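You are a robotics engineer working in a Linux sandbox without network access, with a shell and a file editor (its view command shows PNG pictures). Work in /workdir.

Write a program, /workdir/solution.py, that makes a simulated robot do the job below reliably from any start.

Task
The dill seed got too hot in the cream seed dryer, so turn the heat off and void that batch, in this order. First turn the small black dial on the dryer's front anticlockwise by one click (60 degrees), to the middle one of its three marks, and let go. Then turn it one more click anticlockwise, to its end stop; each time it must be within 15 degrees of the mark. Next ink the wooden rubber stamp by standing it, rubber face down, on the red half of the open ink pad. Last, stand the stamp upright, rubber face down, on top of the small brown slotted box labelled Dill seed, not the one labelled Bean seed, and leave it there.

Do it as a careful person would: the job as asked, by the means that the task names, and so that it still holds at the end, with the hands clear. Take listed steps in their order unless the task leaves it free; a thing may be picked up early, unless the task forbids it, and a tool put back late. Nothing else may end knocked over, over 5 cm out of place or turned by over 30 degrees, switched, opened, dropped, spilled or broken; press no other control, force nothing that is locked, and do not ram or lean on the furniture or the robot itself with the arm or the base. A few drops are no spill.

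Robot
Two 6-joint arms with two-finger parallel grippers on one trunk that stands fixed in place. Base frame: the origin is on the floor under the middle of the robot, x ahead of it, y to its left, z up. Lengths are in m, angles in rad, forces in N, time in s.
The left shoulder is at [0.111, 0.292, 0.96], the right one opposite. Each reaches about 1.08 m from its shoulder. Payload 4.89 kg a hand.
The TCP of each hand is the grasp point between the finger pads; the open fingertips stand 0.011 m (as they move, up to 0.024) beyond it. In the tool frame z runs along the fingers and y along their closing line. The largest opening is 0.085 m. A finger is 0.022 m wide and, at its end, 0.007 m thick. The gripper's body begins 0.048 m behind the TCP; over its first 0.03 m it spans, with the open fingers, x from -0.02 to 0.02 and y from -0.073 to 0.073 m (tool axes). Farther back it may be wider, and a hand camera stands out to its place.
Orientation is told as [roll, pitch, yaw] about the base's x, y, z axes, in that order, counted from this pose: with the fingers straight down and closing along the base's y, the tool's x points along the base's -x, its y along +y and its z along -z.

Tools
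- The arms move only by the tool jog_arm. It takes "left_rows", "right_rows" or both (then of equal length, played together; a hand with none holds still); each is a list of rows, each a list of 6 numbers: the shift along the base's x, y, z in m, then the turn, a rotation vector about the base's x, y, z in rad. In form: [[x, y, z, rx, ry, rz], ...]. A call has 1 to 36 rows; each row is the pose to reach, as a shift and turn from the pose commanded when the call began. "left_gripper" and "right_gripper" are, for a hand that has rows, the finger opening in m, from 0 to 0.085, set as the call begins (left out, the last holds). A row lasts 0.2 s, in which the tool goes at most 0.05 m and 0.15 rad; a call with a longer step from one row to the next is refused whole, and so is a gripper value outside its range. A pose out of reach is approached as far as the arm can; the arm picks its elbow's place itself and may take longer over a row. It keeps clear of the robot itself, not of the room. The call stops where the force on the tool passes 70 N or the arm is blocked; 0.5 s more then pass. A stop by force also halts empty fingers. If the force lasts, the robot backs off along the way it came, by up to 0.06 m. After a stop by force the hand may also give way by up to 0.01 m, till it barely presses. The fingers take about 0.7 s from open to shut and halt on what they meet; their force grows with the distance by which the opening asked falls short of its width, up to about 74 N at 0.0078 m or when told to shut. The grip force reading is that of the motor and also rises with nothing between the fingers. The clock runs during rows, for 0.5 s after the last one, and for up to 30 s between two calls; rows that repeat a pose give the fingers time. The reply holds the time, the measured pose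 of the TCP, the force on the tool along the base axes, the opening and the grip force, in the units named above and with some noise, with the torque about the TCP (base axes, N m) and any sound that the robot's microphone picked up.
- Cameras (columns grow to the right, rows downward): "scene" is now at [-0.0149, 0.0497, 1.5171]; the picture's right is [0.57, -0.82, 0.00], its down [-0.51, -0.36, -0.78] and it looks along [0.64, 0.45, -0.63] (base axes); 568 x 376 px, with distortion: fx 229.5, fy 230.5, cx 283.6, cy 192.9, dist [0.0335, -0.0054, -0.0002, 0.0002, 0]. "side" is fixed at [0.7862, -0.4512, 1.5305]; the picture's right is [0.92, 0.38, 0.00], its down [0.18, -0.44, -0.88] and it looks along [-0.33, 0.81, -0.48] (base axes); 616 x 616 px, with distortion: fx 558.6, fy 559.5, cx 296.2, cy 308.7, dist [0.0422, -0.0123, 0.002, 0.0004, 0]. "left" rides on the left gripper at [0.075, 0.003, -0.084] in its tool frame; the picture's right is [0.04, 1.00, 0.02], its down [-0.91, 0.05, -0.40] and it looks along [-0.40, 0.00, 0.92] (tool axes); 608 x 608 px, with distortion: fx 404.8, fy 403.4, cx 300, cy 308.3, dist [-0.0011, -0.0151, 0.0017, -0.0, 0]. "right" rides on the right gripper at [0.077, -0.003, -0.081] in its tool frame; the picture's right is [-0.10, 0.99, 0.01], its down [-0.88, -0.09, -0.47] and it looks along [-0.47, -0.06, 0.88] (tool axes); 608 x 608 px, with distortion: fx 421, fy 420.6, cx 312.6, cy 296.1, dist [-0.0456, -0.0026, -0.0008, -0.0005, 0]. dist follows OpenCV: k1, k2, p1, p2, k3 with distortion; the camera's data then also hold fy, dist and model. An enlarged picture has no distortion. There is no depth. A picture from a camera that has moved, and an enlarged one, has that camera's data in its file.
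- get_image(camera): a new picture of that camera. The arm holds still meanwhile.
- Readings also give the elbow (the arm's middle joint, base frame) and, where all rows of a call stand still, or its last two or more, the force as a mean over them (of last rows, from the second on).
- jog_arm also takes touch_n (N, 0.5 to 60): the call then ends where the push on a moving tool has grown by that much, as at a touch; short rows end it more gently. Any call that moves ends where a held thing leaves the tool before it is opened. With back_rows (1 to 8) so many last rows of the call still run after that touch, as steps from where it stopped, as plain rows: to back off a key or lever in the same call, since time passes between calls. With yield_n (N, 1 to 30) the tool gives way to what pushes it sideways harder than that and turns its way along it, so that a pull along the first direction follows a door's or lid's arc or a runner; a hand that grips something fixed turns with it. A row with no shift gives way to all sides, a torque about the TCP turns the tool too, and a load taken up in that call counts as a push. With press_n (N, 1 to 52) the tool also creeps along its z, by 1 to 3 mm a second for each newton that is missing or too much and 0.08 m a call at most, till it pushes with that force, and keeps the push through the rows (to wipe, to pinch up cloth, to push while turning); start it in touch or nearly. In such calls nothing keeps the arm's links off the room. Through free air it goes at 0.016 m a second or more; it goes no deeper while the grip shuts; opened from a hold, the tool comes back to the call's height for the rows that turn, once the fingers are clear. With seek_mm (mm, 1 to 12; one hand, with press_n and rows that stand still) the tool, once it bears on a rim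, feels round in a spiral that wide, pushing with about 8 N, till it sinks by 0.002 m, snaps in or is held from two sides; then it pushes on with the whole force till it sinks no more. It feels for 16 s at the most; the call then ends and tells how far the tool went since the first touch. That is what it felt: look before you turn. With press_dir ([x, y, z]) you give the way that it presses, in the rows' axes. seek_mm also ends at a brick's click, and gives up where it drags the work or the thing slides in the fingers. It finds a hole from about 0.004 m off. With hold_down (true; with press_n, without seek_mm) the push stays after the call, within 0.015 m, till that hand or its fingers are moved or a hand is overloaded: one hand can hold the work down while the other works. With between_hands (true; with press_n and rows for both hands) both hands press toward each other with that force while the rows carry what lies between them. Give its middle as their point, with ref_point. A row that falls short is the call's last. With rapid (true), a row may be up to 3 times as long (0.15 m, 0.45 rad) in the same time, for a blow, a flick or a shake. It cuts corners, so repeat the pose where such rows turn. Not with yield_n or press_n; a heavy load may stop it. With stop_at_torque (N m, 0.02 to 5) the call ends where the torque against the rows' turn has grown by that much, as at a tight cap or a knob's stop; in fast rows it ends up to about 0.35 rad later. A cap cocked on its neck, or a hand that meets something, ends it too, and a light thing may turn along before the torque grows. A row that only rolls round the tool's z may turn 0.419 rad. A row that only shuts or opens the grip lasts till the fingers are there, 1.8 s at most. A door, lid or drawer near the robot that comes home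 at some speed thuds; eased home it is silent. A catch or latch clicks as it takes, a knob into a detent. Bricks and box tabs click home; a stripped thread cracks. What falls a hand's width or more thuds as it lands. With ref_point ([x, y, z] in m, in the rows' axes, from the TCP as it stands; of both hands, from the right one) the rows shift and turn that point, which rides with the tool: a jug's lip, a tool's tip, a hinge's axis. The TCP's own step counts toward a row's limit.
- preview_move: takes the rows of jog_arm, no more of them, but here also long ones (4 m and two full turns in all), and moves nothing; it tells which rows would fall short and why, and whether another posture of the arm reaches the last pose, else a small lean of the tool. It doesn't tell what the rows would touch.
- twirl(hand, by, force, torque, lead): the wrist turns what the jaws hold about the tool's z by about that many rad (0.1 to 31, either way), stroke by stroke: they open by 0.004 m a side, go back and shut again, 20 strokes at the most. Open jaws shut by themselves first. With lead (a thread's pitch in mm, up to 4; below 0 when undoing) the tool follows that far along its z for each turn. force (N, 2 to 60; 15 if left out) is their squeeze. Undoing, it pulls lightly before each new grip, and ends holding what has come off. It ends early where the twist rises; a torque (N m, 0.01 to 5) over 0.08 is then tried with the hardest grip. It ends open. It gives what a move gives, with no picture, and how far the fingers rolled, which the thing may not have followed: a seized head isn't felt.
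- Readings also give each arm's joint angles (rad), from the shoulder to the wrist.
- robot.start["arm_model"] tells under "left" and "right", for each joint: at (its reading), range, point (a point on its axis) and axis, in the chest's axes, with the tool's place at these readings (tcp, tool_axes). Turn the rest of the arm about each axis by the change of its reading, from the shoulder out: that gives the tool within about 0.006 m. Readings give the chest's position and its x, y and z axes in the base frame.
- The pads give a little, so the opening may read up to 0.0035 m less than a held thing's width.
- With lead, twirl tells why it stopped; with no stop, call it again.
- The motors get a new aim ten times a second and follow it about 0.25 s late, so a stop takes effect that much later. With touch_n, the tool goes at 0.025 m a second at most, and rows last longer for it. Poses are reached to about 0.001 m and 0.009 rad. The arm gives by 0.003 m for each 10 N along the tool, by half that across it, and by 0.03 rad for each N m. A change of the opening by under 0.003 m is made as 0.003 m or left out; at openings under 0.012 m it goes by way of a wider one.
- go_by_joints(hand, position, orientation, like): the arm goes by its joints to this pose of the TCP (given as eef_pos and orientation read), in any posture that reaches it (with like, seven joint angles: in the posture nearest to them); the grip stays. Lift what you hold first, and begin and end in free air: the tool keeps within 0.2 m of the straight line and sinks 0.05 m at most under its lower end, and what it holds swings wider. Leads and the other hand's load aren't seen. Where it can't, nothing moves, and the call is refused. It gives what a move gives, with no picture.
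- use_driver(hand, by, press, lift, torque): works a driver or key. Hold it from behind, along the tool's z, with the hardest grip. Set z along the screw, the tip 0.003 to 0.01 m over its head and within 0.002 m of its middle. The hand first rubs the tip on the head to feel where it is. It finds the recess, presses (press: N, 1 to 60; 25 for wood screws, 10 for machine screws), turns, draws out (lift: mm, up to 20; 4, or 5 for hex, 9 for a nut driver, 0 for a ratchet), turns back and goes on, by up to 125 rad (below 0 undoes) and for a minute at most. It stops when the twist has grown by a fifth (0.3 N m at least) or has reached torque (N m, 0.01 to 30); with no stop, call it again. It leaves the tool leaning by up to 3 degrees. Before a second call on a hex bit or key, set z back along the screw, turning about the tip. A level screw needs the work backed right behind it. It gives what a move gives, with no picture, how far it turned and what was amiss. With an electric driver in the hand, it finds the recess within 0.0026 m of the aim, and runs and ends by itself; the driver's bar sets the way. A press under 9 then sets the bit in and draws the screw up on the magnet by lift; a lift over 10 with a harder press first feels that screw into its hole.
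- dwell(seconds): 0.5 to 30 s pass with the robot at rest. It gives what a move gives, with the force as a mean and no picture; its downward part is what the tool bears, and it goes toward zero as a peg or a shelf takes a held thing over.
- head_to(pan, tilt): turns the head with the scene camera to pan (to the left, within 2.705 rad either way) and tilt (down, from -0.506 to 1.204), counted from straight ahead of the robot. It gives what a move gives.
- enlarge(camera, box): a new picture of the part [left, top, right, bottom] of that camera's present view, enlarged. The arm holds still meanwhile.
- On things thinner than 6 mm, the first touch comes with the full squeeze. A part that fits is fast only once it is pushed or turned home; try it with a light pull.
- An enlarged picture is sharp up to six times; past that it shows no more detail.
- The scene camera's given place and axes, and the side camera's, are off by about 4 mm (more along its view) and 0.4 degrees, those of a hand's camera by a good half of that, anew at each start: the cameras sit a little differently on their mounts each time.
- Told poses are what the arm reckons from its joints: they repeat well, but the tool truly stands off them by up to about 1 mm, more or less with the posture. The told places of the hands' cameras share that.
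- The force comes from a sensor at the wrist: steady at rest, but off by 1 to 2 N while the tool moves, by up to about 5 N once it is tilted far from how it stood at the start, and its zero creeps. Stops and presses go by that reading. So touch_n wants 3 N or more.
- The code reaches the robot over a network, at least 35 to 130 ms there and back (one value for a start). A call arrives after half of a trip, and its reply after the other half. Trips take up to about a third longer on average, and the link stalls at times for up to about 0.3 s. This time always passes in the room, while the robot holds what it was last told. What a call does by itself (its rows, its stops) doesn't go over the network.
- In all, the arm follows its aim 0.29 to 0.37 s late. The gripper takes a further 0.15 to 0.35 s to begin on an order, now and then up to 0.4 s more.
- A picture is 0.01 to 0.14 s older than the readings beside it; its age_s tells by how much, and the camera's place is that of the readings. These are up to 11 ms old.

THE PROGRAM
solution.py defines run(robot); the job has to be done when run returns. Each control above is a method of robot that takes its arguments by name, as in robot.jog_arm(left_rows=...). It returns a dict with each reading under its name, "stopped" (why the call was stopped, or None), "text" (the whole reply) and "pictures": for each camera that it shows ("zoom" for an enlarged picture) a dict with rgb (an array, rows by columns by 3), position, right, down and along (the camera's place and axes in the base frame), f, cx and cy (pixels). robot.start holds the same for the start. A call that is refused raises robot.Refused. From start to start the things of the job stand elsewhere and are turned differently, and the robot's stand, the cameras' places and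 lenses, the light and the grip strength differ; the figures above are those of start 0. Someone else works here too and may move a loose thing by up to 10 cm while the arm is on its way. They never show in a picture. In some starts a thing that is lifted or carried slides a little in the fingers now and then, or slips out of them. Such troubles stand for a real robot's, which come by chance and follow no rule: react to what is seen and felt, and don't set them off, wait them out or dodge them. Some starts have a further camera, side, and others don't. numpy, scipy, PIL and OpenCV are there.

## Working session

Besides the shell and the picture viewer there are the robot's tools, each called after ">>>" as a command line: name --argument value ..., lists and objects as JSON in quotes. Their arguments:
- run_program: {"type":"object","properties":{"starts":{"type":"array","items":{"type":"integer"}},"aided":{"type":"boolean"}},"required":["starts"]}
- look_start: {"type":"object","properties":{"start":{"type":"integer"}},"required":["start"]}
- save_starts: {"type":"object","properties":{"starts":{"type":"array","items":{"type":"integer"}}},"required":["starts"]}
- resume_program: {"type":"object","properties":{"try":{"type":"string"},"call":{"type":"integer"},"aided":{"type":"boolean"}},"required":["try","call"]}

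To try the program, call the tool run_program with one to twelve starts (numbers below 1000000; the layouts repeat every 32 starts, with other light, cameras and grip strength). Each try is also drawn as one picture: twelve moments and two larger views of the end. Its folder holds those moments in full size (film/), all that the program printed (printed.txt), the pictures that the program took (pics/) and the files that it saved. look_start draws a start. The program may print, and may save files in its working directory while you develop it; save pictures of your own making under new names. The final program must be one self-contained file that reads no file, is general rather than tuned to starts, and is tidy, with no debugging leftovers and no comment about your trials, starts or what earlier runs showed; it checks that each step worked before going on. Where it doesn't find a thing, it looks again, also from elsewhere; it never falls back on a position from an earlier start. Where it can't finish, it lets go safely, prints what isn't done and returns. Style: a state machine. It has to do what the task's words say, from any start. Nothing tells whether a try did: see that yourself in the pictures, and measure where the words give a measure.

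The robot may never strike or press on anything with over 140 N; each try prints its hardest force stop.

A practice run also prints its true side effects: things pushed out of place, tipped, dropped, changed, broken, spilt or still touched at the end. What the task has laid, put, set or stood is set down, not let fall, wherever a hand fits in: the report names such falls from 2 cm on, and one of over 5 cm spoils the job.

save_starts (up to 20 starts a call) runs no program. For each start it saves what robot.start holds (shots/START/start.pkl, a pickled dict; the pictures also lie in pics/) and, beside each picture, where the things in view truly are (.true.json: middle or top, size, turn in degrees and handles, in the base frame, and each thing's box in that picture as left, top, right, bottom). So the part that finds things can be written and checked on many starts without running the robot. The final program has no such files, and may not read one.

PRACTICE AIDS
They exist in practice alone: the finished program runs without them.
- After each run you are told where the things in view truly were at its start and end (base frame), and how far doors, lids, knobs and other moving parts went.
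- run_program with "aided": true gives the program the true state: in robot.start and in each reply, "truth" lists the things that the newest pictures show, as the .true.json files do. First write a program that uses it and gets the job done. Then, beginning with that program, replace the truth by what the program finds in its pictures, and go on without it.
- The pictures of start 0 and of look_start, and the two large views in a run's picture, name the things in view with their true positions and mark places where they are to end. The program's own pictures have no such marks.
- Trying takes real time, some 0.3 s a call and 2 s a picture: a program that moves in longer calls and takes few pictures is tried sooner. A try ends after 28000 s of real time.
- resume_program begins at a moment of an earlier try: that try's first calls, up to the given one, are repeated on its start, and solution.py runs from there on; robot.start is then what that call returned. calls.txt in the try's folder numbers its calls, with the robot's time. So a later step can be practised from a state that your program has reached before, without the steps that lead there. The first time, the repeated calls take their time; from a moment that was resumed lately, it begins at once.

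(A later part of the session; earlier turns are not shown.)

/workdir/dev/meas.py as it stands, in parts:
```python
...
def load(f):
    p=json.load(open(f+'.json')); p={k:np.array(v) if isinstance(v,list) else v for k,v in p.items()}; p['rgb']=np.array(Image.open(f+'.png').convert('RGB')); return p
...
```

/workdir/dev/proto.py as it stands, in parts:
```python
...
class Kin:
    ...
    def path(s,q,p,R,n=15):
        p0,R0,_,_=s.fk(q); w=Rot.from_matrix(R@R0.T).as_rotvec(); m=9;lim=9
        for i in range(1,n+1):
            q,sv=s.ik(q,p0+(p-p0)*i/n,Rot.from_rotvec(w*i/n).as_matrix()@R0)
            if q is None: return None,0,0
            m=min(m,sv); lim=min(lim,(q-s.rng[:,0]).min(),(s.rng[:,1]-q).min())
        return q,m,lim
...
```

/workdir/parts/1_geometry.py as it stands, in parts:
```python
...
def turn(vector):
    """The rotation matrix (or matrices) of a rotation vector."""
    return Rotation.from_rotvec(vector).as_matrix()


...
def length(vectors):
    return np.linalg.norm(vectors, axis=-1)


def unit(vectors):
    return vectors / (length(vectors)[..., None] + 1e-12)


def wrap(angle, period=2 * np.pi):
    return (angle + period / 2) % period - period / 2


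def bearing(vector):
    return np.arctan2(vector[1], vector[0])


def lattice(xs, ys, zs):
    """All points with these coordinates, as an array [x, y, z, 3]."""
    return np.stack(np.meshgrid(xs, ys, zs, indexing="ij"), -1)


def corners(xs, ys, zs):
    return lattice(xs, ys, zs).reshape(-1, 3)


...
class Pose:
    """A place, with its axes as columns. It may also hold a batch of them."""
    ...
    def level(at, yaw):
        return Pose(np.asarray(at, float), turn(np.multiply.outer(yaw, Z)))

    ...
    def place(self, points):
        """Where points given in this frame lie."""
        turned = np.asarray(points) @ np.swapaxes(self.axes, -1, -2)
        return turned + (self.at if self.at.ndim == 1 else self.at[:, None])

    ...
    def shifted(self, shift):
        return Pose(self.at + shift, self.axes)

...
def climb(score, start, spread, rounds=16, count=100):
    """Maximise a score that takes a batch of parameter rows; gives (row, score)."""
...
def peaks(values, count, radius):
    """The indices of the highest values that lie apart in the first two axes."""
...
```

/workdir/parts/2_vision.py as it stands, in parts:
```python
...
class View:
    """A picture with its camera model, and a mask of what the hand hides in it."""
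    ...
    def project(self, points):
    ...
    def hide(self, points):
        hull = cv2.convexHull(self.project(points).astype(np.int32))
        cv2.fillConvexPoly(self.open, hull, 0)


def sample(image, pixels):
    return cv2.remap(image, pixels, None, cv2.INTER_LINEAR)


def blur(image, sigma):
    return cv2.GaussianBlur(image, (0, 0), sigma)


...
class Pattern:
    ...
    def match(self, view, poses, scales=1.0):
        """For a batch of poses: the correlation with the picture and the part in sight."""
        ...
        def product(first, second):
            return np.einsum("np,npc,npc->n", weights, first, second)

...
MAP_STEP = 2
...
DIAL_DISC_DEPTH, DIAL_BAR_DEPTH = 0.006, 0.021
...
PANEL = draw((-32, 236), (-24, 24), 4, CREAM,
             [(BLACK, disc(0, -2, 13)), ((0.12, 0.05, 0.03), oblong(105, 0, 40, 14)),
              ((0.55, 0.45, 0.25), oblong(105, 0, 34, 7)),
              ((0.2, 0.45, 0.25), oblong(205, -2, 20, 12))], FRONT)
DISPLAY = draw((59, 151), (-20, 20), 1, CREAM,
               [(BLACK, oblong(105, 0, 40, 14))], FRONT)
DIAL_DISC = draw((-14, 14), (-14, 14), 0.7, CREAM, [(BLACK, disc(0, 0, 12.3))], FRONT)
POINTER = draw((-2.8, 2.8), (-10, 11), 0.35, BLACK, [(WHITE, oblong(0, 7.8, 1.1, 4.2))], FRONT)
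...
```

View /workdir/pics/m.png

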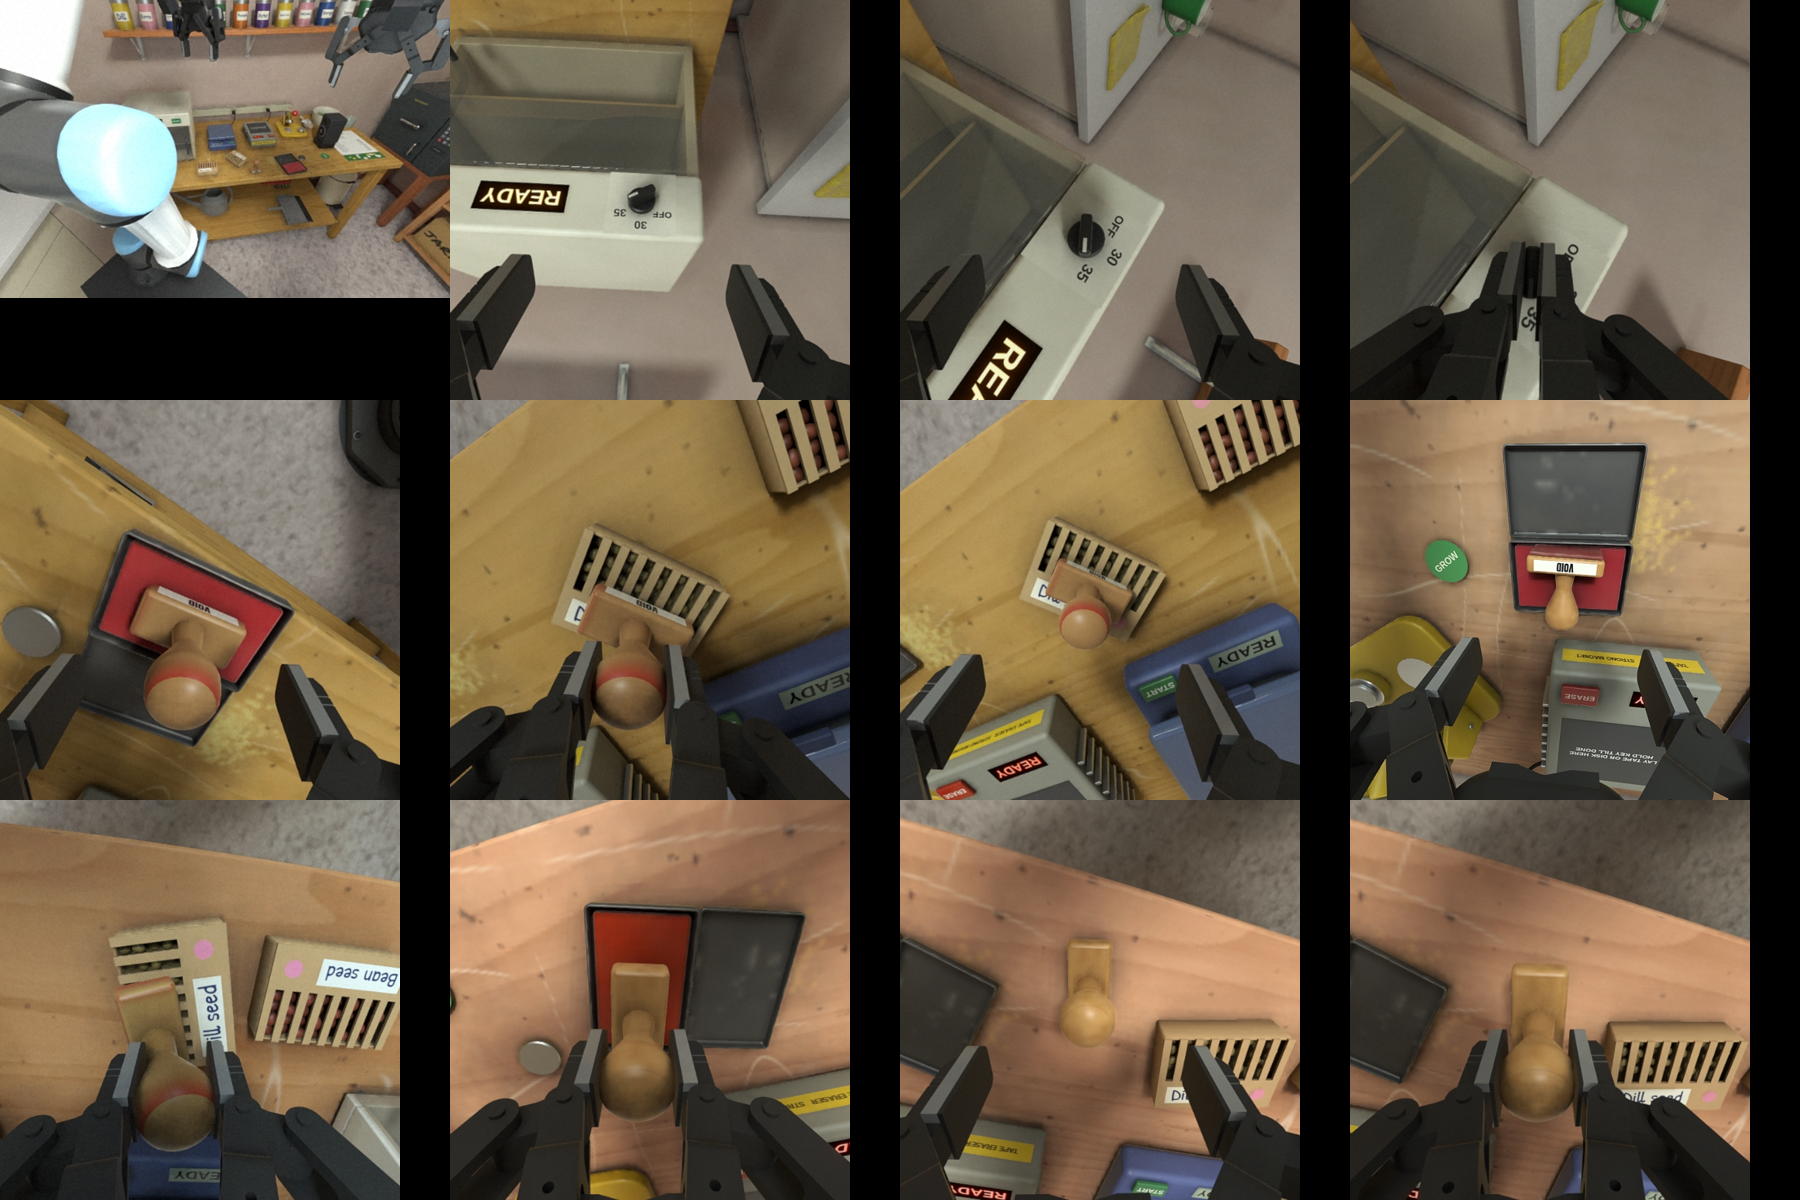

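```bash
cd /workdir; cat >> parts/2_vision.py <<'E'


def green_spots(view):
    """The pixels at the middle of the biggest green patches."""
    red, green, blue = np.moveaxis(blur(view.rgb, 1.0), -1, 0)
    mask = (green > 1.15 * red + 0.02) & (green > 1.08 * blue)
    _, _, stats, middles = cv2.connectedComponentsWithStats(mask.astype(np.uint8))
    return middles[1 + np.argsort(-stats[1:, cv2.CC_STAT_AREA])[:30]]


def fit_panel(view, guess):
    """Refine the dryer's frame on its panel; gives (pose, score)."""
    row, score = climb(lambda rows: PANEL.score([view], Pose.level(rows[:, :3], rows[:, 3])),
                       [*guess.at, guess.yaw], [0.008, 0.008, 0.006, 0.06], rounds=22)
    pose = Pose.level(row[:3], row[3])
    return pose, score * view.colours(pose.place(PANEL.points)[None])[1].mean()


def find_panel(view):
    """Try each green patch as the dryer's start key; gives the best (pose, score)."""
    guesses = []
    for spot in green_spots(view):
        ray = view.ray(spot)
        reach, yaw, _ = corners(np.geomspace(0.3, 1.3, 30),
                                bearing(ray) + np.arange(-60, 61, 10) * DEG, 0).T
        poses = Pose.level(view.camera.at + reach[:, None] * ray, yaw)
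        poses = poses.shifted(0.205 * poses.axes[:, :, 1])
        scores = np.prod(PANEL.match(view, poses), 0)
        guesses.append((Pose(poses.at[scores.argmax()], poses.axes[scores.argmax()]), scores.max()))
    guesses.sort(key=lambda guess: -guess[1])
    return best_of(fit_panel(view, pose) for pose, _ in guesses[:3])


def best_of(fits):
    return max(fits, key=lambda fit: fit[1], default=(None, -1.0))


def pointer_poses(dryer, angles):
    at = dryer.at - DIAL_BAR_DEPTH * dryer.axes[..., 0]
    return Pose(np.broadcast_to(at, (len(angles), 3)), dryer.axes @ turn(np.outer(angles, X)))


def read_dial(view, dryer):
    """The angle of the dial's white pointer; gives (angle, score)."""
    angle, across, up = corners(np.arange(-180, 180, 2) * DEG,
                                *[np.arange(-0.5, 0.6, 0.5) * MM] * 2).T
    poses = pointer_poses(dryer, angle).shifted(np.outer(across, dryer.axes[:, 1]) + np.outer(up, Z))
    scores = POINTER.score([view], poses)
    return angle[scores.argmax()], scores.max()


def fit_dial(views, guess, angle, spread):
    """Refine the dryer's frame on its dial and display; gives (pose, camera error, score).

    The views are those of one hand camera, whose error of place is fitted too.
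    """
    def score(rows):
        total = np.zeros(len(rows))
        for view in views:
            dryer = Pose.level(rows[:, :3] - rows[:, 5:] @ view.camera.axes.T, rows[:, 3])
            middle = dryer.shifted(-DIAL_DISC_DEPTH / 2 * dryer.axes[..., 0])
            parts = [(DISPLAY, dryer), (DIAL_DISC, middle)]
            if angle is not None:
                parts.append((POINTER, pointer_poses(dryer, np.full(len(rows), angle))))
            total += np.mean([part.score([view], poses, rows[:, 4]) for part, poses in parts], 0)
        doubt = np.square(rows[:, 5:] / 0.003).sum(1) + np.square((rows[:, 4] - 1) / 0.02)
        return total / len(views) - 0.002 * doubt

    row, fit = climb(score, [*guess.at, guess.yaw, 1, 0, 0, 0],
                     [spread] * 3 + [6 * spread, 0.004] + [0.0005] * 3, rounds=30, count=80)
    return Pose.level(row[:3], row[3]), row[5:], fit


def fit_flat(pattern, views, guess, spread=0.003):
    """Refine the pose of a level top; one picture leaves its height be. Gives (pose, score)."""
    free = 1.0 if len(views) > 1 else 0.0

    def score(rows):
        doubt = np.square((rows[:, 4] - 1) / 0.03) + np.square((rows[:, 2] - guess.at[2]) / 0.006)
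        return pattern.score(views, Pose.level(rows[:, :3], rows[:, 3]), rows[:, 4]) - 0.002 * doubt

    row, fit = climb(score, [*guess.at, guess.yaw, 1],
                     [spread, spread, 0.002 * free, 0.04, 0.01], rounds=12, count=60)
    return Pose.level(row[:3], row[3]), fit


def find_flats(pattern, views, middle, half, least):
    """The (pose, score) of each level top like the pattern, within half of a middle pose."""
    step = MAP_STEP * MM
    side = np.arange(-length(half), length(half), step)
    guesses = []
    for view, yaw in itertools.product(views, np.arange(0, 90, 7.5) * DEG):
        points = Pose.level(middle.at, yaw).place(lattice(side, side, 0)[:, :, 0])
        top_view, _ = view.colours(points)
        top_view[::2, ::2] += 0.03  # a little grain, so that blank parts match nothing
        for quarter in range(4):
            image = np.ascontiguousarray(np.rot90(pattern.image, quarter))
            scores = cv2.matchTemplate(top_view, image, cv2.TM_CCOEFF_NORMED)
            for i, j in peaks(scores, 2, 25):
                at = points[i + image.shape[0] // 2, j + image.shape[1] // 2]
                if (abs(middle.local(at)[:2]) < half).all():
                    guesses.append((Pose.level(at, yaw + quarter * 90 * DEG), scores[i, j]))
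    fits = [fit_flat(pattern, views, pose) for pose, _ in apart(guesses, 0.02)[:6]]
    return [fit for fit in apart(fits, 0.06) if fit[1] > least]


def apart(fits, distance):
    """The (pose, score) pairs, best first, without those close to a better one."""
    kept = []
    for pose, score in sorted(fits, key=lambda fit: -fit[1]):
        if all(length(pose.at - other.at) > distance for other, _ in kept):
            kept.append((pose, score))
    return kept


def read_label(view, box):
    """'Dill', 'Bean' or None. Past the capital, Dill has tall letters and Bean none."""
    points = lattice(np.arange(-41, 16, 0.25), np.arange(-26.7, -12.3, 0.25), 0)[:, :, 0] * MM
    colours, in_sight = view.colours(box.place(points))
    shade = colours[..., :2].mean(-1)
    paper = cv2.morphologyEx(shade, cv2.MORPH_CLOSE, np.ones((15, 15)))
    darkness = 1 - shade / (paper + 1e-3)
    ink = darkness > max(0.5 * np.percentile(darkness, 97), 0.12)
    if in_sight.min() < 0.5 or not 0.1 < ink.mean() < 0.45:
        return None
    (left, foot), (right, head) = np.percentile(np.argwhere(ink), [0.5, 99.5], axis=0).astype(int)
    wide, high = right - left, head - foot
    letters = ink[left + int(0.2 * wide):left + int(0.38 * wide)]
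    tall = letters[:, foot + int(0.75 * high):head].mean()
    if letters[:, foot:foot + high // 2].mean() < 0.15 or 0.06 < tall < 0.14:
        return None
    return "Dill" if tall > 0.1 else "Bean"


E
cat > parts/3_stamp.py <<'E'
# ------------------------------------------------------------------ the stamp

# The stamp's frame lies at the middle of its ball: z away from the rubber, x along the block.
BALL_RADIUS = 0.0157
BALL_OVER_FOOT = 0.0625
FOOT = -BALL_OVER_FOOT * Z
BLOCK_MIDDLE, BLOCK_HALF = np.array([0, 0, -0.0513]), np.array([0.0305, 0.0155, 0.0078])
RUBBER_CORNERS = corners([-0.029, 0.029], [-0.014, 0.014], -BALL_OVER_FOOT)
BLOCK_CORNERS = BLOCK_MIDDLE + BLOCK_HALF * corners(*[[-1, 1]] * 3)
HANDLE_CONES = np.array([[[14.3, -7], [7.2, -26]], [[7.2, -26], [8.9, -42]]]) * MM  # radius, z
HANDLE_BALLS = np.array([[15.7, 0], [11.6, -12], [8.4, -21], [7.6, -31], [8.3, -39]]) * MM


def block_edges():
    """Points on the block's edges, with the normals of the two faces that meet there."""
    rows = []
    for first, second, along in ((X, Y, Z), (Y, Z, X), (Z, X, Y)):
        half = BLOCK_HALF @ along - 0.003
        for a, b, offset in corners([-1, 1], [-1, 1], np.linspace(-half, half, int(half / 0.0022) + 1)):
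            point = BLOCK_MIDDLE + BLOCK_HALF * (a * first + b * second) + offset * along
            rows.append((point, a * first, b * second))
    return np.swapaxes(rows, 0, 1)


EDGE_POINTS, *EDGE_FACES = block_edges()


def dot(first, second):
    return np.einsum("...i,...i->...", first, second)


def stamp_outline(eyes):
    """The stamp's edges as seen from places in its frame: points, tangents and weights."""
    eyes = eyes[:, None]
    toward = unit(eyes)
    across = unit(np.cross(toward, Z + 1e-3 * X))
    angles = np.linspace(0, 2 * np.pi, 26, endpoint=False)[:, None]
    normals = np.cos(angles) * across + np.sin(angles) * np.cross(across, toward)
    normals = unit(normals + toward * BALL_RADIUS / length(eyes)[..., None])
    parts = [(BALL_RADIUS * normals, np.cross(normals, toward), normals[..., 2] > -0.42)]

    for ((r0, z0), (r1, z1)), side in itertools.product(HANDLE_CONES, (-1, 1)):
        slope = (r1 - r0) / (z1 - z0)
        cosine = (r0 + slope * (eyes[..., 2] - z0)) / (length(eyes[..., :2]) + 1e-9)
        angle = np.arctan2(eyes[..., 1], eyes[..., 0]) + side * np.arccos(np.clip(cosine, -1, 1))
        outward = np.cos(angle)[..., None] * X + np.sin(angle)[..., None] * Y
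        run = (r1 - r0) * outward + (z1 - z0) * Z
        points = r0 * outward + z0 * Z + np.linspace(0.1, 0.9, 5)[:, None] * run
        parts.append((points, np.repeat(unit(run), 5, 1), np.repeat(abs(cosine) < 1, 5, 1)))

    faces = sum((dot(eyes - EDGE_POINTS, normal) > 0).astype(int) for normal in EDGE_FACES)
    shape = faces.shape + (3,)
    parts.append((np.broadcast_to(EDGE_POINTS, shape), np.broadcast_to(np.cross(*EDGE_FACES), shape),
                  np.array([0, 1, 0.35])[faces]))

    points, tangents, weights = (np.concatenate(column, 1) for column in zip(*parts))
    sight = unit(eyes - points)
    for radius, height in HANDLE_BALLS:
        to_ball = height * Z - points
        ahead = dot(to_ball, sight)
        weights[(ahead > 0.004) & (dot(to_ball, to_ball) - ahead ** 2 < (radius - MM / 2) ** 2)] = 0
    walls = [(BLOCK_MIDDLE + side * (BLOCK_HALF - MM) - points) / (sight + 1e-9) for side in (-1, 1)]
    enter, leave = np.minimum(*walls).max(-1), np.maximum(*walls).min(-1)
    weights[(enter < leave) & (leave > 0)] = 0
    return points, tangents, weights * length(np.cross(tangents, sight))


def edge_field(rgb, sigma):
    """How clear an edge each pixel shows, as a vector at twice the angle of its normal."""
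    smooth = np.log(blur(rgb, sigma) + 0.04)
    grey = smooth.mean(-1, keepdims=True)
    smooth = grey + 2.5 * (smooth - grey)
    dy, dx = np.gradient(smooth * sigma, axis=(0, 1))
    xx, yy, xy = dot(dx, dx), dot(dy, dy), dot(dx, dy)
    energy = xx + yy
    scale = 0.6 * energy + 0.6 * blur(energy, 2 * sigma) + 0.0008
    return np.dstack([xx - yy, 2 * xy]) / scale[..., None]


class StampView:
    """The edges that a view shows round one place, sharp and blurred."""

    REACH, RESOLUTION = 0.11, 0.0005

    def __init__(self, view, place):
        self.view = view
        pixel = length(place - view.camera.at) / view.focal[0]
        self.zoom = pixel / self.RESOLUTION
        self.origin = (view.project(place) - self.REACH / pixel).astype(np.float32)
        steps = np.arange(2 * self.REACH / self.RESOLUTION) / self.zoom
        pixels = (np.dstack(np.meshgrid(steps, steps)) + self.origin).astype(np.float32)
        rgb = sample(blur(view.rgb, max(0.5 / self.zoom, 0.3)), pixels)
        in_sight = cv2.erode(sample(view.open, pixels), np.ones((5, 5)))[..., None]
        sharp = edge_field(rgb, max(1.3, 0.8 * self.zoom)) * in_sight
        self.fields = {False: np.dstack([sharp, in_sight]),
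                       True: np.dstack([blur(sharp, 3.0), in_sight])}

    def support(self, poses, rough):
        """For a batch of poses: the outline's length that lies on edges, and that in sight."""
        eyes = np.einsum("ni,nij->nj", self.view.camera.at - poses.at, poses.axes)
        points, tangents, weights = stamp_outline(eyes)
        pixels = self.view.project(poses.place(points))
        tx, ty = np.moveaxis(unit(self.view.project(poses.place(points + MM * tangents)) - pixels), -1, 0)
        field = sample(self.fields[rough], (pixels - self.origin) * np.float32(self.zoom))
        agreement = field[..., 0] * (ty * ty - tx * tx) - 2 * field[..., 1] * tx * ty
        return dot(weights, agreement), dot(weights, field[..., 2])


def stamp_score(stamp_views, poses, rough=False):
    on_edges, in_sight = np.sum([view.support(poses, rough) for view in stamp_views], 0)
    return on_edges / (in_sight + 15 * np.sqrt(len(stamp_views)))


def fit_stamp(stamp_views, guess, shift=0.002, swing=0.1):
    """Refine the stamp's pose on its outline; gives (pose, score)."""
    score = 0.0
    for rough, narrow in ((True, 1.0), (False, 0.35)):
        def poses(rows, guess=guess):
            return Pose(guess.at + rows[..., :3], turn(rows[..., 3:]) @ guess.axes)

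        row, score = climb(lambda rows, rough=rough: stamp_score(stamp_views, poses(rows), rough),
                           np.zeros(6), narrow * np.repeat([shift, swing], 3), rounds=10, count=70)
        guess = poses(row)
    return guess, score


def stamp_attitudes():
    """Axes spread over the ways in which the stamp can stand, lean or lie."""
    attitudes = []
    for tilt in np.arange(0, 131, 10) * DEG:
        for heading in np.linspace(0, 2 * np.pi, int(1 + 48 * np.sin(tilt)), endpoint=False):
            spins = np.arange(0, 180, 15 if tilt else 5) * DEG
            attitudes.append(turn(heading * Z) @ turn(tilt * Y) @ turn(np.outer(spins, Z)))
    return np.concatenate(attitudes)


ATTITUDES = stamp_attitudes()


def stamp_at_ball(views, ball):
    """The stamp's likeliest pose with its ball about here; gives (pose, score)."""
    stamp_views = [StampView(view, ball) for view in views]
    scores = stamp_score(stamp_views, Pose(np.tile(ball, (len(ATTITUDES), 1)), ATTITUDES), True)
    upright = ATTITUDES[:, 2, 2] > 0.999
    picks = [np.argmax(scores + upright)]
    for _ in range(3):
        alike = abs(dot(ATTITUDES[:, :, 0], ATTITUDES[picks[-1], :, 0])) > 0.85
        scores[alike & (dot(ATTITUDES[:, :, 2], ATTITUDES[picks[-1], :, 2]) > 0.94)] = -1
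        picks.append(scores.argmax())
    return best_of(fit_stamp(stamp_views, Pose(ball, ATTITUDES[pick])) for pick in picks)


def ball_scores(view, places):
    """How much each place looks like the stamp's wooden ball, and whether it is in sight.

    The picture is redrawn stereographically, so that a ball is round anywhere in it.
    """
    toward = unit(places.mean((0, 1, 2)) - view.camera.at)
    across = unit(np.cross(view.camera.axes[:, 1], toward))
    frame = Pose(view.camera.at, np.column_stack([across, np.cross(toward, across), toward]))
    local = frame.local(places).reshape(len(places), -1, 3)
    distance = length(local)
    flat = local[..., :2] / (distance + local[..., 2])[..., None]
    radii = BALL_RADIUS / (distance + local[..., 2])
    gain = 13 / np.median(radii)
    low, high = flat.min((0, 1)) - 2 * radii.max(), flat.max((0, 1)) + 2 * radii.max()
    u, v = np.meshgrid(*(np.arange(a, b, 1 / gain) for a, b in zip(low, high)))
    pixels = view.project(frame.place(np.dstack([2 * u, 2 * v, 1 - u * u - v * v])))
    rgb = sample(blur(view.rgb, max(view.focal[0] / gain, 0.3)), pixels)
    in_sight = cv2.erode(sample(view.open, pixels), np.ones((5, 5)))
    field = edge_field(rgb, 0.9) * in_sight[..., None]
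    red, green, blue = np.moveaxis(blur(rgb, 1.5), -1, 0)
    wooden = (red > 1.04 * green) & (red > 1.25 * blue) & (green - blue > 0.15 * (red - blue))
    wooden = np.minimum(2 * blur(wooden.astype(np.float32), 5), 1)

    spots = ((flat - low) * gain).astype(np.float32)
    radii = np.rint(radii * gain)
    scores = np.zeros(radii.shape, np.float32)
    for radius in np.unique(radii):
        x, y = np.meshgrid(*[np.arange(-radius - 2, radius + 3)] * 2)
        ring = np.exp(-np.square(np.hypot(x, y) - radius))
        ring, angle = ring / ring.sum(), 2 * np.arctan2(y, x)
        roundness = (cv2.filter2D(field[..., 0], -1, ring * np.cos(angle))
                     + cv2.filter2D(field[..., 1], -1, ring * np.sin(angle)))
        scores += (radii == radius) * sample(roundness * wooden, spots)
    shape = places.shape[:3]
    return scores.reshape(shape), sample(blur(in_sight, 8), spots).reshape(shape)


def find_stamp(views, middle, half):
    """Search over the bench within half of a middle pose; gives the best (pose, score)."""
    places = middle.place(lattice(*(np.arange(-h, h, 0.002) for h in half),
                                  np.arange(0.012, 0.1, 0.004)))
    scores, in_sight = sum(np.array(ball_scores(view, places)) for view in views)
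    scores /= in_sight + 0.5
    balls = [index for index in peaks(scores, 4, 8) if scores[index] > 0.55 * scores.max()]
    return best_of(stamp_at_ball(views, places[index]) for index in balls)


def hide_stamp(view, stamp):
    view.hide(stamp.place(BLOCK_MIDDLE + 1.15 * (BLOCK_CORNERS - BLOCK_MIDDLE)))
    rim = unit(corners(*[[-1, -0.4, 0.4, 1]] * 3))
    view.hide(stamp.place(np.vstack([(r + MM) * rim + z * Z for r, z in HANDLE_BALLS[[0, -1]]])))


# ------------------------------------------------------------------ the hands

def fingertip_reach(opening):
    """How far the fingertips stand beyond the TCP."""
    return np.interp(opening, [0, 0.03, 0.05, 0.07, 0.085], [0.0245, 0.023, 0.0205, 0.016, 0.011])


def hide_fingers(view, tool, opening):
    tip, gap = fingertip_reach(opening), opening / 2
    for side in (-1, 1):
        pad = corners([-0.014, 0.014], side * np.array([gap - 0.002, gap + 0.016]), [tip + 0.002, tip - 0.04])
        link = np.vstack([corners([-0.021, 0.021], side * np.array([gap - 0.001, gap + 0.034]), tip - 0.04),
                          corners([-0.021, 0.021], side * np.array([0.008, 0.07]), -0.075)])
        view.hide(tool.place(pad))
        view.hide(tool.place(link))
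    view.hide(tool.place(corners([-0.02, 0.02], [-0.04, 0.04], [-0.046, -0.08])))


E
cat > dev/t_common.py <<'E'
import sys,pickle,glob,time,json
sys.path.insert(0,'/workdir/dev')
src=''.join(open(f).read() for f in sorted(glob.glob('/workdir/parts/[1-9]_*.py')))
open('/workdir/dev/sol.py','w').write(src)
from sol import *
import base
np.set_printoptions(precision=1,suppress=True,linewidth=200)
def T(tr,n): return [t for t in tr if n in t['name']]
def true_dryer(tr):
    d=T(tr,'dial')[0]; return Pose.level(d['pivot'],bearing(d['axis']))
def loadlog(run):
    out=[];last=None
    for tag,cam,p,tr,r in pickle.load(open(run+'/log.pkl','rb')):
        r=r or last; last=r
        v=View(p); tool=None
        if cam in('left','right'):
            tool=Pose(*base.pose(r,cam)); hide_fingers(v,tool,r[cam+'_opening'])
        out.append((tag,v,tr,tool))
    return out
OLD=sorted(glob.glob('/workdir/runs/00[34]_*'))
E
cat > dev/t_panel.py <<'E'
from t_common import *
for s in range(20):
    st=pickle.load(open(f'shots/{s}/start.pkl','rb')); D=true_dryer(json.load(open(f'shots/{s}/pics/000_scene.true.json'))['things'])
    t=time.time(); v=View(st['pictures']['scene']); p,sc=find_panel(v)
    print(s,round(sc,2),D.local(p.at)*1000,round(wrap(p.yaw-D.yaw)/DEG,1),len(green_spots(v)),round(time.time()-t,1))
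for run in OLD[3:]:
    L={t:(v,tr) for t,v,tr,_ in loadlog(run)}; D=true_dryer(L['scene'][1])
    p,sc=find_panel(L['scene'][0]); q,sc2=fit_panel(L['scene_z'][0],p)
    print(run[-10:],round(sc,2),D.local(p.at)*1000,round(wrap(p.yaw-D.yaw)/DEG,1),round(sc2,2),D.local(q.at)*1000,round(wrap(q.yaw-D.yaw)/DEG,1))
E
python3 dev/t_panel.py
```

```text
0 0.82 [-9.   2.4  3.4] 1.7 12 1.1
1 0.72 [-7.1  2.7  5.9] 0.0 13 1.1
2 0.78 [ 1.   2.4 -8.4] 0.5 9 1.0
3 0.91 [-7.4  1.   1.9] 0.1 11 1.1
4 0.67 [8.8 1.8 2.3] 0.6 11 1.1
5 0.88 [-9.7  4.6  6.5] 0.6 3 0.7
6 0.75 [8.6 4.8 1.5] 0.9 5 0.8
7 0.91 [0.1 5.2 4.5] 0.6 14 1.2
8 0.91 [-9.2  1.5  4.7] 1.9 13 1.1
9 0.73 [ 1.5  7.4 -3.2] 0.8 8 0.9
10 0.91 [-4.1  5.  11.1] 1.4 11 1.0
11 0.5 [ 326.1 -257.1  393.8] -36.8 11 1.0
12 0.91 [7.6 4.7 0.6] 1.0 9 1.0
13 0.88 [ 2.1  0.4 -4.3] 0.6 14 1.2
14 0.81 [-1.2  3.3  8.2] 0.4 8 0.9
15 0.27 [-300.4 -804.1  -39.5] -1.4 8 0.9
16 0.84 [6.3 1.7 2.6] 1.4 7 0.9
17 0.7 [ 4.5  4.8 -2.1] 0.7 30 1.8
18 0.46 [  92.6 -277.8  344.6] 49.8 12 1.1
19 0.85 [-10.9   5.6  11.9] 0.7 7 0.9
004_start0 0.38 [-360.8 -596.   213.9] -101.1 0.0 [-360.8 -596.   213.9] -101.1
004_start1 0.86 [-7.3  2.6  6. ] 0.0 0.86 [-2.   3.3  2.7] -1.0
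004_start2 0.81 [-3.5  0.2 -4.7] -0.1 0.83 [ 2.1  0.6 -9.1] -0.8
004_start3 0.91 [-6.9  1.2  0.9] 0.8 0.88 [-14.3   0.1   2.7] 1.6
004_start4 0.86 [5.9 0.5 3.9] 0.6 0.85 [ 3.9 -1.5  5.4] -1.1
004_start6 0.89 [-0.6  1.   6.9] 0.9 0.86 [0.1 0.  6.8] -0.6
004_start7 0.91 [-0.7  4.9  4.8] 0.6 0.88 [2.8 5.3 2.4] -0.2
004_start8 0.92 [-9.   1.9  4.4] 2.1 0.88 [-6.8  1.4  3.6] 0.6
004_start9 0.8 [ 1.2  7.3 -3.3] 0.8 0.82 [ 0.4  5.2 -1.2] -1.5
```

```bash
cd /workdir; cat > dev/t_dial.py <<'E'
from t_common import *
rng=np.random.default_rng(1)
for run in OLD:
    L={t:(v,tr) for t,v,tr,_ in loadlog(run)}; D=true_dryer(L['dial0'][1]); t=time.time()
    g=Pose.level(D.at+rng.normal(size=3)*0.007,D.yaw+0.02)
    p,sc=fit_panel(L['dial0'][0],g)
    print(run[-10:],round(sc,2),D.local(p.at)*1000,round(wrap(p.yaw-D.yaw)/DEG,1),end=' | ')
    V=[L[k][0] for k in['dial0','dial1','dial2','dialpre60']]
    p,e,sc=fit_dial(V,p,None,0.002)
    a,s=read_dial(V[-1],p.shifted(-V[-1].camera.axes@e))
    print(round(sc,2),D.local(p.at)*1000,round(wrap(p.yaw-D.yaw)/DEG,1),e*1000,round(a/DEG),round(s,2),end=' | ')
    p,e,sc=fit_dial(V,p,60*DEG,0.0007)
    print(round(sc,2),D.local(p.at)*1000,round(wrap(p.yaw-D.yaw)/DEG,1),e*1000,[(round(a/DEG),round(float(s),2)) for a,s in [read_dial(L[k][0],p.shifted(-L[k][0].camera.axes@e)) for k in['dialpre60','dialafter60','dialafter0']]],round(time.time()-t,1))
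E
cat > dev/t_flat.py <<'E'
from t_common import *
for run in OLD:
    L={t:(v,tr) for t,v,tr,_ in loadlog(run)}; D=true_dryer(L['dial0'][1]); t=time.time(); tr=L['dial0'][1]
    V=[L[f'survey{i}'][0] for i in range(3)]
    mid=Pose(D.place([-0.06,-0.5,-0.252]),D.axes); half=np.array([0.2,0.45])
    pads=find_flats(PAD,V,mid.shifted(PAD_HEIGHT*Z),half,0.3); pad=T(tr,'pad')[0]
    print(run[-10:],'pad',[round(float(s),2) for p,s in pads],(pads[0][0].at-pad['top'])*1000,round(wrap(pads[0][0].yaw/DEG-pad['yaw'],180)),round(time.time()-t,1),end=' ')
    boxes=find_flats(BOX,V,mid.shifted(BOX_HEIGHT*Z),half,0.3); box=T(tr,'drying box')[0]
    print('box',[(round(float(s),2),[read_label(v,p) for v in V]) for p,s in boxes[:3]],[((p.at-box['centre']-0.015*Z)*1000,round(wrap(p.yaw/DEG-box['yaw'],360))) for p,s in boxes if length(p.at-box['centre'])<0.04],round(time.time()-t,1))
    t=time.time(); p,s=find_stamp(V,mid,half); st=T(tr,'stamp')[0]
    print('      stamp',round(s,2),(p.at-st['handles'][0]-0.0015*Z)*1000,round(p.tilt/DEG),round(wrap(p.yaw/DEG-st['yaw'],180)),round(time.time()-t,1))
E
(OMP_NUM_THREADS=1 python3 dev/t_dial.py > /tmp/a.txt 2>&1 &) ; OMP_NUM_THREADS=1 python3 dev/t_flat.py; cat /tmp/a.txt
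```

```text
03_start14 pad [0.8, 0.66, 0.55, 0.43, 0.37, 0.36] [ 0.5 -1.7  1. ] 0 7.0 box [(0.94, ['Bean', 'Bean', None]), (0.92, ['Dill', 'Dill', None]), (0.4, [None, None, None])] [(array([-3.2, -0.8,  5.7]), 0)] 14.7
      stamp 0.56 [-3.5 -0.4  4.8] 1 1 11.3
03_start16 pad [0.91, 0.41, 0.37, 0.36, 0.34] [2.2 0.4 0.4] 0 7.0 box [(0.95, ['Bean', None, None]), (0.93, ['Dill', None, None]), (0.65, [None, None, None])] [(array([2.7, 0.4, 0.5]), 0)] 14.6
      stamp 0.52 [ 3.3  0.3 -3.1] 0 1 11.7
003_start5 pad [0.89, 0.41, 0.38, 0.35, 0.3] [ 1.7 -1.3 -0.7] 1 7.2 box [(0.94, ['Bean', 'Bean', None]), (0.93, ['Dill', None, 'Dill'])] [(array([ 1.5, -0.9, -2.2]), 0)] 14.7
      stamp 0.45 [ 3.4 -1.7 -4.4] 3 1 11.5
004_start0 pad [0.91, 0.5, 0.45, 0.4, 0.36] [ 5.8 -2.6 -5.2] 0 7.4 box [(0.9, ['Bean', 'Bean', None]), (0.89, ['Dill', 'Dill', None])] [(array([ 0.3, -4. ,  5.4]), 0)] 15.1
      stamp 0.48 [ 2.7 -2.4 -0.3] 1 0 11.4
004_start1 pad [0.89, 0.42, 0.39, 0.38, 0.35] [ 1.1 -2.1 -1.4] 0 7.4 box [(0.94, ['Bean', 'Bean', None]), (0.93, [None, None, None]), (0.62, [None, None, None])] [(array([ 0.9, -3.1,  1.1]), 0)] 15.1
      stamp 0.58 [ 0.4 -1.9 -3.2] 1 -1 11.3
004_start2 pad [0.84, 0.4, 0.39, 0.38, 0.36, 0.34] [ 0.3 -1.6 -0.8] 0 7.2 box [(0.94, ['Bean', 'Bean', None]), (0.91, ['Dill', 'Dill', None]), (0.34, ['Dill', None, None])] [(array([ 0.7, -1.4, -1.3]), 0)] 14.9
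      stamp 0.57 [ 0.2 -1.8 -3.1] 1 0 11.4
004_start3 pad [0.89, 0.46, 0.35] [ 2.2 -0.  -0.4] 0 6.8 box [(0.94, ['Bean', 'Bean', None]), (0.9, ['Dill', 'Dill', None]), (0.33, [None, None, None])] [(array([ 1. , -0.6,  0.3]), 1)] 14.1
      stamp 0.61 [ 2.9  0.4 -3.6] 3 -1 4.4
004_start4 pad [0.86, 0.44, 0.35] [ 1.2 -2.1 -2.5] 0 6.5 box [(0.93, ['Bean', 'Bean', None]), (0.92, ['Dill', 'Dill', 'Dill'])] [(array([ 0.3, -0.6,  0.8]), 0)] 13.5
      stamp 0.58 [ 1.1 -0.6 -2.4] 1 1 10.7
004_start6 pad [0.87, 0.48, 0.47, 0.44, 0.41] [ 0.4 -3.6 -3.1] 0 6.5 box [(0.95, ['Bean', 'Bean', None]), (0.91, ['Dill', 'Dill', None]), (0.41, [None, None, None])] [(array([ 2.1, -4.3, -3.9]), 0)] 13.7
      stamp 0.59 [ 1.4 -4.9 -6.2] 0 -3 6.4
004_start7 pad [0.82, 0.47, 0.42] [ 0.9 -0.2  0.7] 1 6.7 box [(0.94, ['Bean', 'Bean', None]), (0.94, [None, 'Dill', 'Bean']), (0.41, [None, None, None])] [(array([0.9, 0.3, 1.2]), 0)] 13.7
      stamp 0.54 [ 1.6  0.5 -2.6] 1 -1 10.9
004_start8 pad [0.84, 0.43, 0.38, 0.31] [ 0.7  0.1 -2.9] 0 7.2 box [(0.95, ['Bean', 'Bean', None]), (0.92, [None, 'Bean', None]), (0.39, [None, None, None])] [(array([ 3.1, -0.2, -4.9]), 1)] 15.0
      stamp 0.56 [ 2.3 -0.4 -5.2] 5 4 7.3
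004_start9 pad [0.9, 0.42, 0.41, 0.37, 0.34] [ 0.8  2.5 -3.3] 0 7.3 box [(0.95, [None, 'Bean', None]), (0.95, ['Bean', None, 'Dill']), (0.6, [None, None, None])] [(array([ 1.4,  1.9, -2.4]), 0)] 14.3
      stamp 0.62 [ 1.9  2.8 -5.1] 1 -1 10.5
03_start14 0.64 [-7.9  2.5  1.7] 1.5 | 0.65 [-2.1  1.6 -0.1] 0.9 [ 1.   0.5 -0.7] 60 0.96 | 0.74 [1.2 0.9 0. ] 0.1 [0.6 1.1 1.3] [(60, 0.98), (-2, 0.97), (-56, 0.91)] 12.5
03_start16 0.74 [-5.9  1.2  2.7] 0.8 | 0.62 [-0.4  0.2 -0.4] -0.1 [ 0.8 -1.  -0.1] 60 0.96 | 0.72 [-1.  -0.1 -0.2] -0.7 [ 0.5 -1.6 -0.8] [(60, 0.96), (-2, 0.97), (-60, 0.94)] 12.3
003_start5 0.62 [-8.9  1.9  1.7] 1.3 | 0.66 [-2.   1.2  0.2] 0.9 [0.8 1.5 0.9] 58 0.96 | 0.75 [-0.6  0.6  0.7] -0.2 [ 1.   1.4 -1.7] [(60, 0.97), (0, 0.97), (-56, 0.91)] 12.7
004_start0 0.66 [-8.   0.3  2.7] 1.5 | 0.61 [-2.5  1.4 -1.4] 0.8 [ 3.  -1.7 -0.1] 58 0.96 | 0.71 [-3.1  1.2 -1.3] -0.2 [ 2.9 -2.6 -0.9] [(58, 0.97), (2, 0.97), (-56, 0.87)] 12.9
004_start1 0.75 [-8.1  1.2  0.8] 1.1 | 0.67 [-2.7  0.9 -1.6] 0.5 [0.7 0.2 0.1] 60 0.96 | 0.75 [-1.   0.3 -1.4] -0.5 [ 0.6  0.3 -0.6] [(62, 0.96), (0, 0.95), (-56, 0.89)] 12.9
004_start2 0.66 [-12.6   2.5   4. ] 1.7 | 0.66 [-3.4  1.3  0.6] 1.1 [0.5 0.6 0.9] 60 0.97 | 0.75 [-2.   1.   0.6] 0.3 [0.4 0.5 0.5] [(60, 0.97), (2, 0.97), (-54, 0.89)] 12.9
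004_start3 0.73 [-4.8  3.1 -1.7] 2.2 | 0.64 [-0.   0.2 -0.8] 1.0 [-1.3  2.4 -0.7] 62 0.97 | 0.74 [ 1.8 -0.3 -0.7] 0.0 [-1.5  2.4 -1.3] [(60, 0.97), (0, 0.97), (-56, 0.9)] 13.3
004_start4 0.64 [-8.2  1.3 -0.3] 1.3 | 0.66 [-0.9  0.3 -0.6] 0.9 [0.5 2.7 1. ] 62 0.97 | 0.75 [-1.2  0.1 -0.4] 0.1 [ 0.8  2.3 -2.6] [(60, 0.98), (0, 0.97), (-56, 0.89)] 12.9
004_start6 0.71 [-6.9  1.1  0.9] 0.8 | 0.67 [-1.9  0.5 -1. ] 0.3 [1.2 0.  0.2] 58 0.97 | 0.75 [-1.   0.2 -0.6] -0.5 [ 1.3 -0.1 -0.4] [(60, 0.97), (0, 0.97), (-54, 0.85)] 12.6
004_start7 0.69 [-5.6  2.1  2.9] 1.0 | 0.67 [-1.2  0.2 -1. ] 0.6 [-0.5 -1.9  0.6] 60 0.96 | 0.75 [ 0.4 -0.4 -0.8] -0.3 [-0.7 -1.8  0.6] [(58, 0.96), (2, 0.96), (-54, 0.9)] 12.6
004_start8 0.64 [-7.6  2.5  2. ] 1.4 | 0.64 [-2.5  0.8 -0.6] 1.5 [-0.4 -0.2 -0.3] 60 0.97 | 0.74 [ 0.6 -0.2 -0.1] 0.3 [-0.8  0.5  0.3] [(60, 0.97), (-2, 0.97), (-58, 0.9)] 12.6
004_start9 0.73 [-5.3  2.   1.2] 1.4 | 0.68 [-0.8  0.8 -0.4] 0.5 [0.5 0.  0.1] 60 0.97 | 0.76 [-0.1  0.4 -0. ] -0.6 [ 0.4 -0.4 -1.4] [(62, 0.97), (-2, 0.97), (-54, 0.9)] 12.5
```

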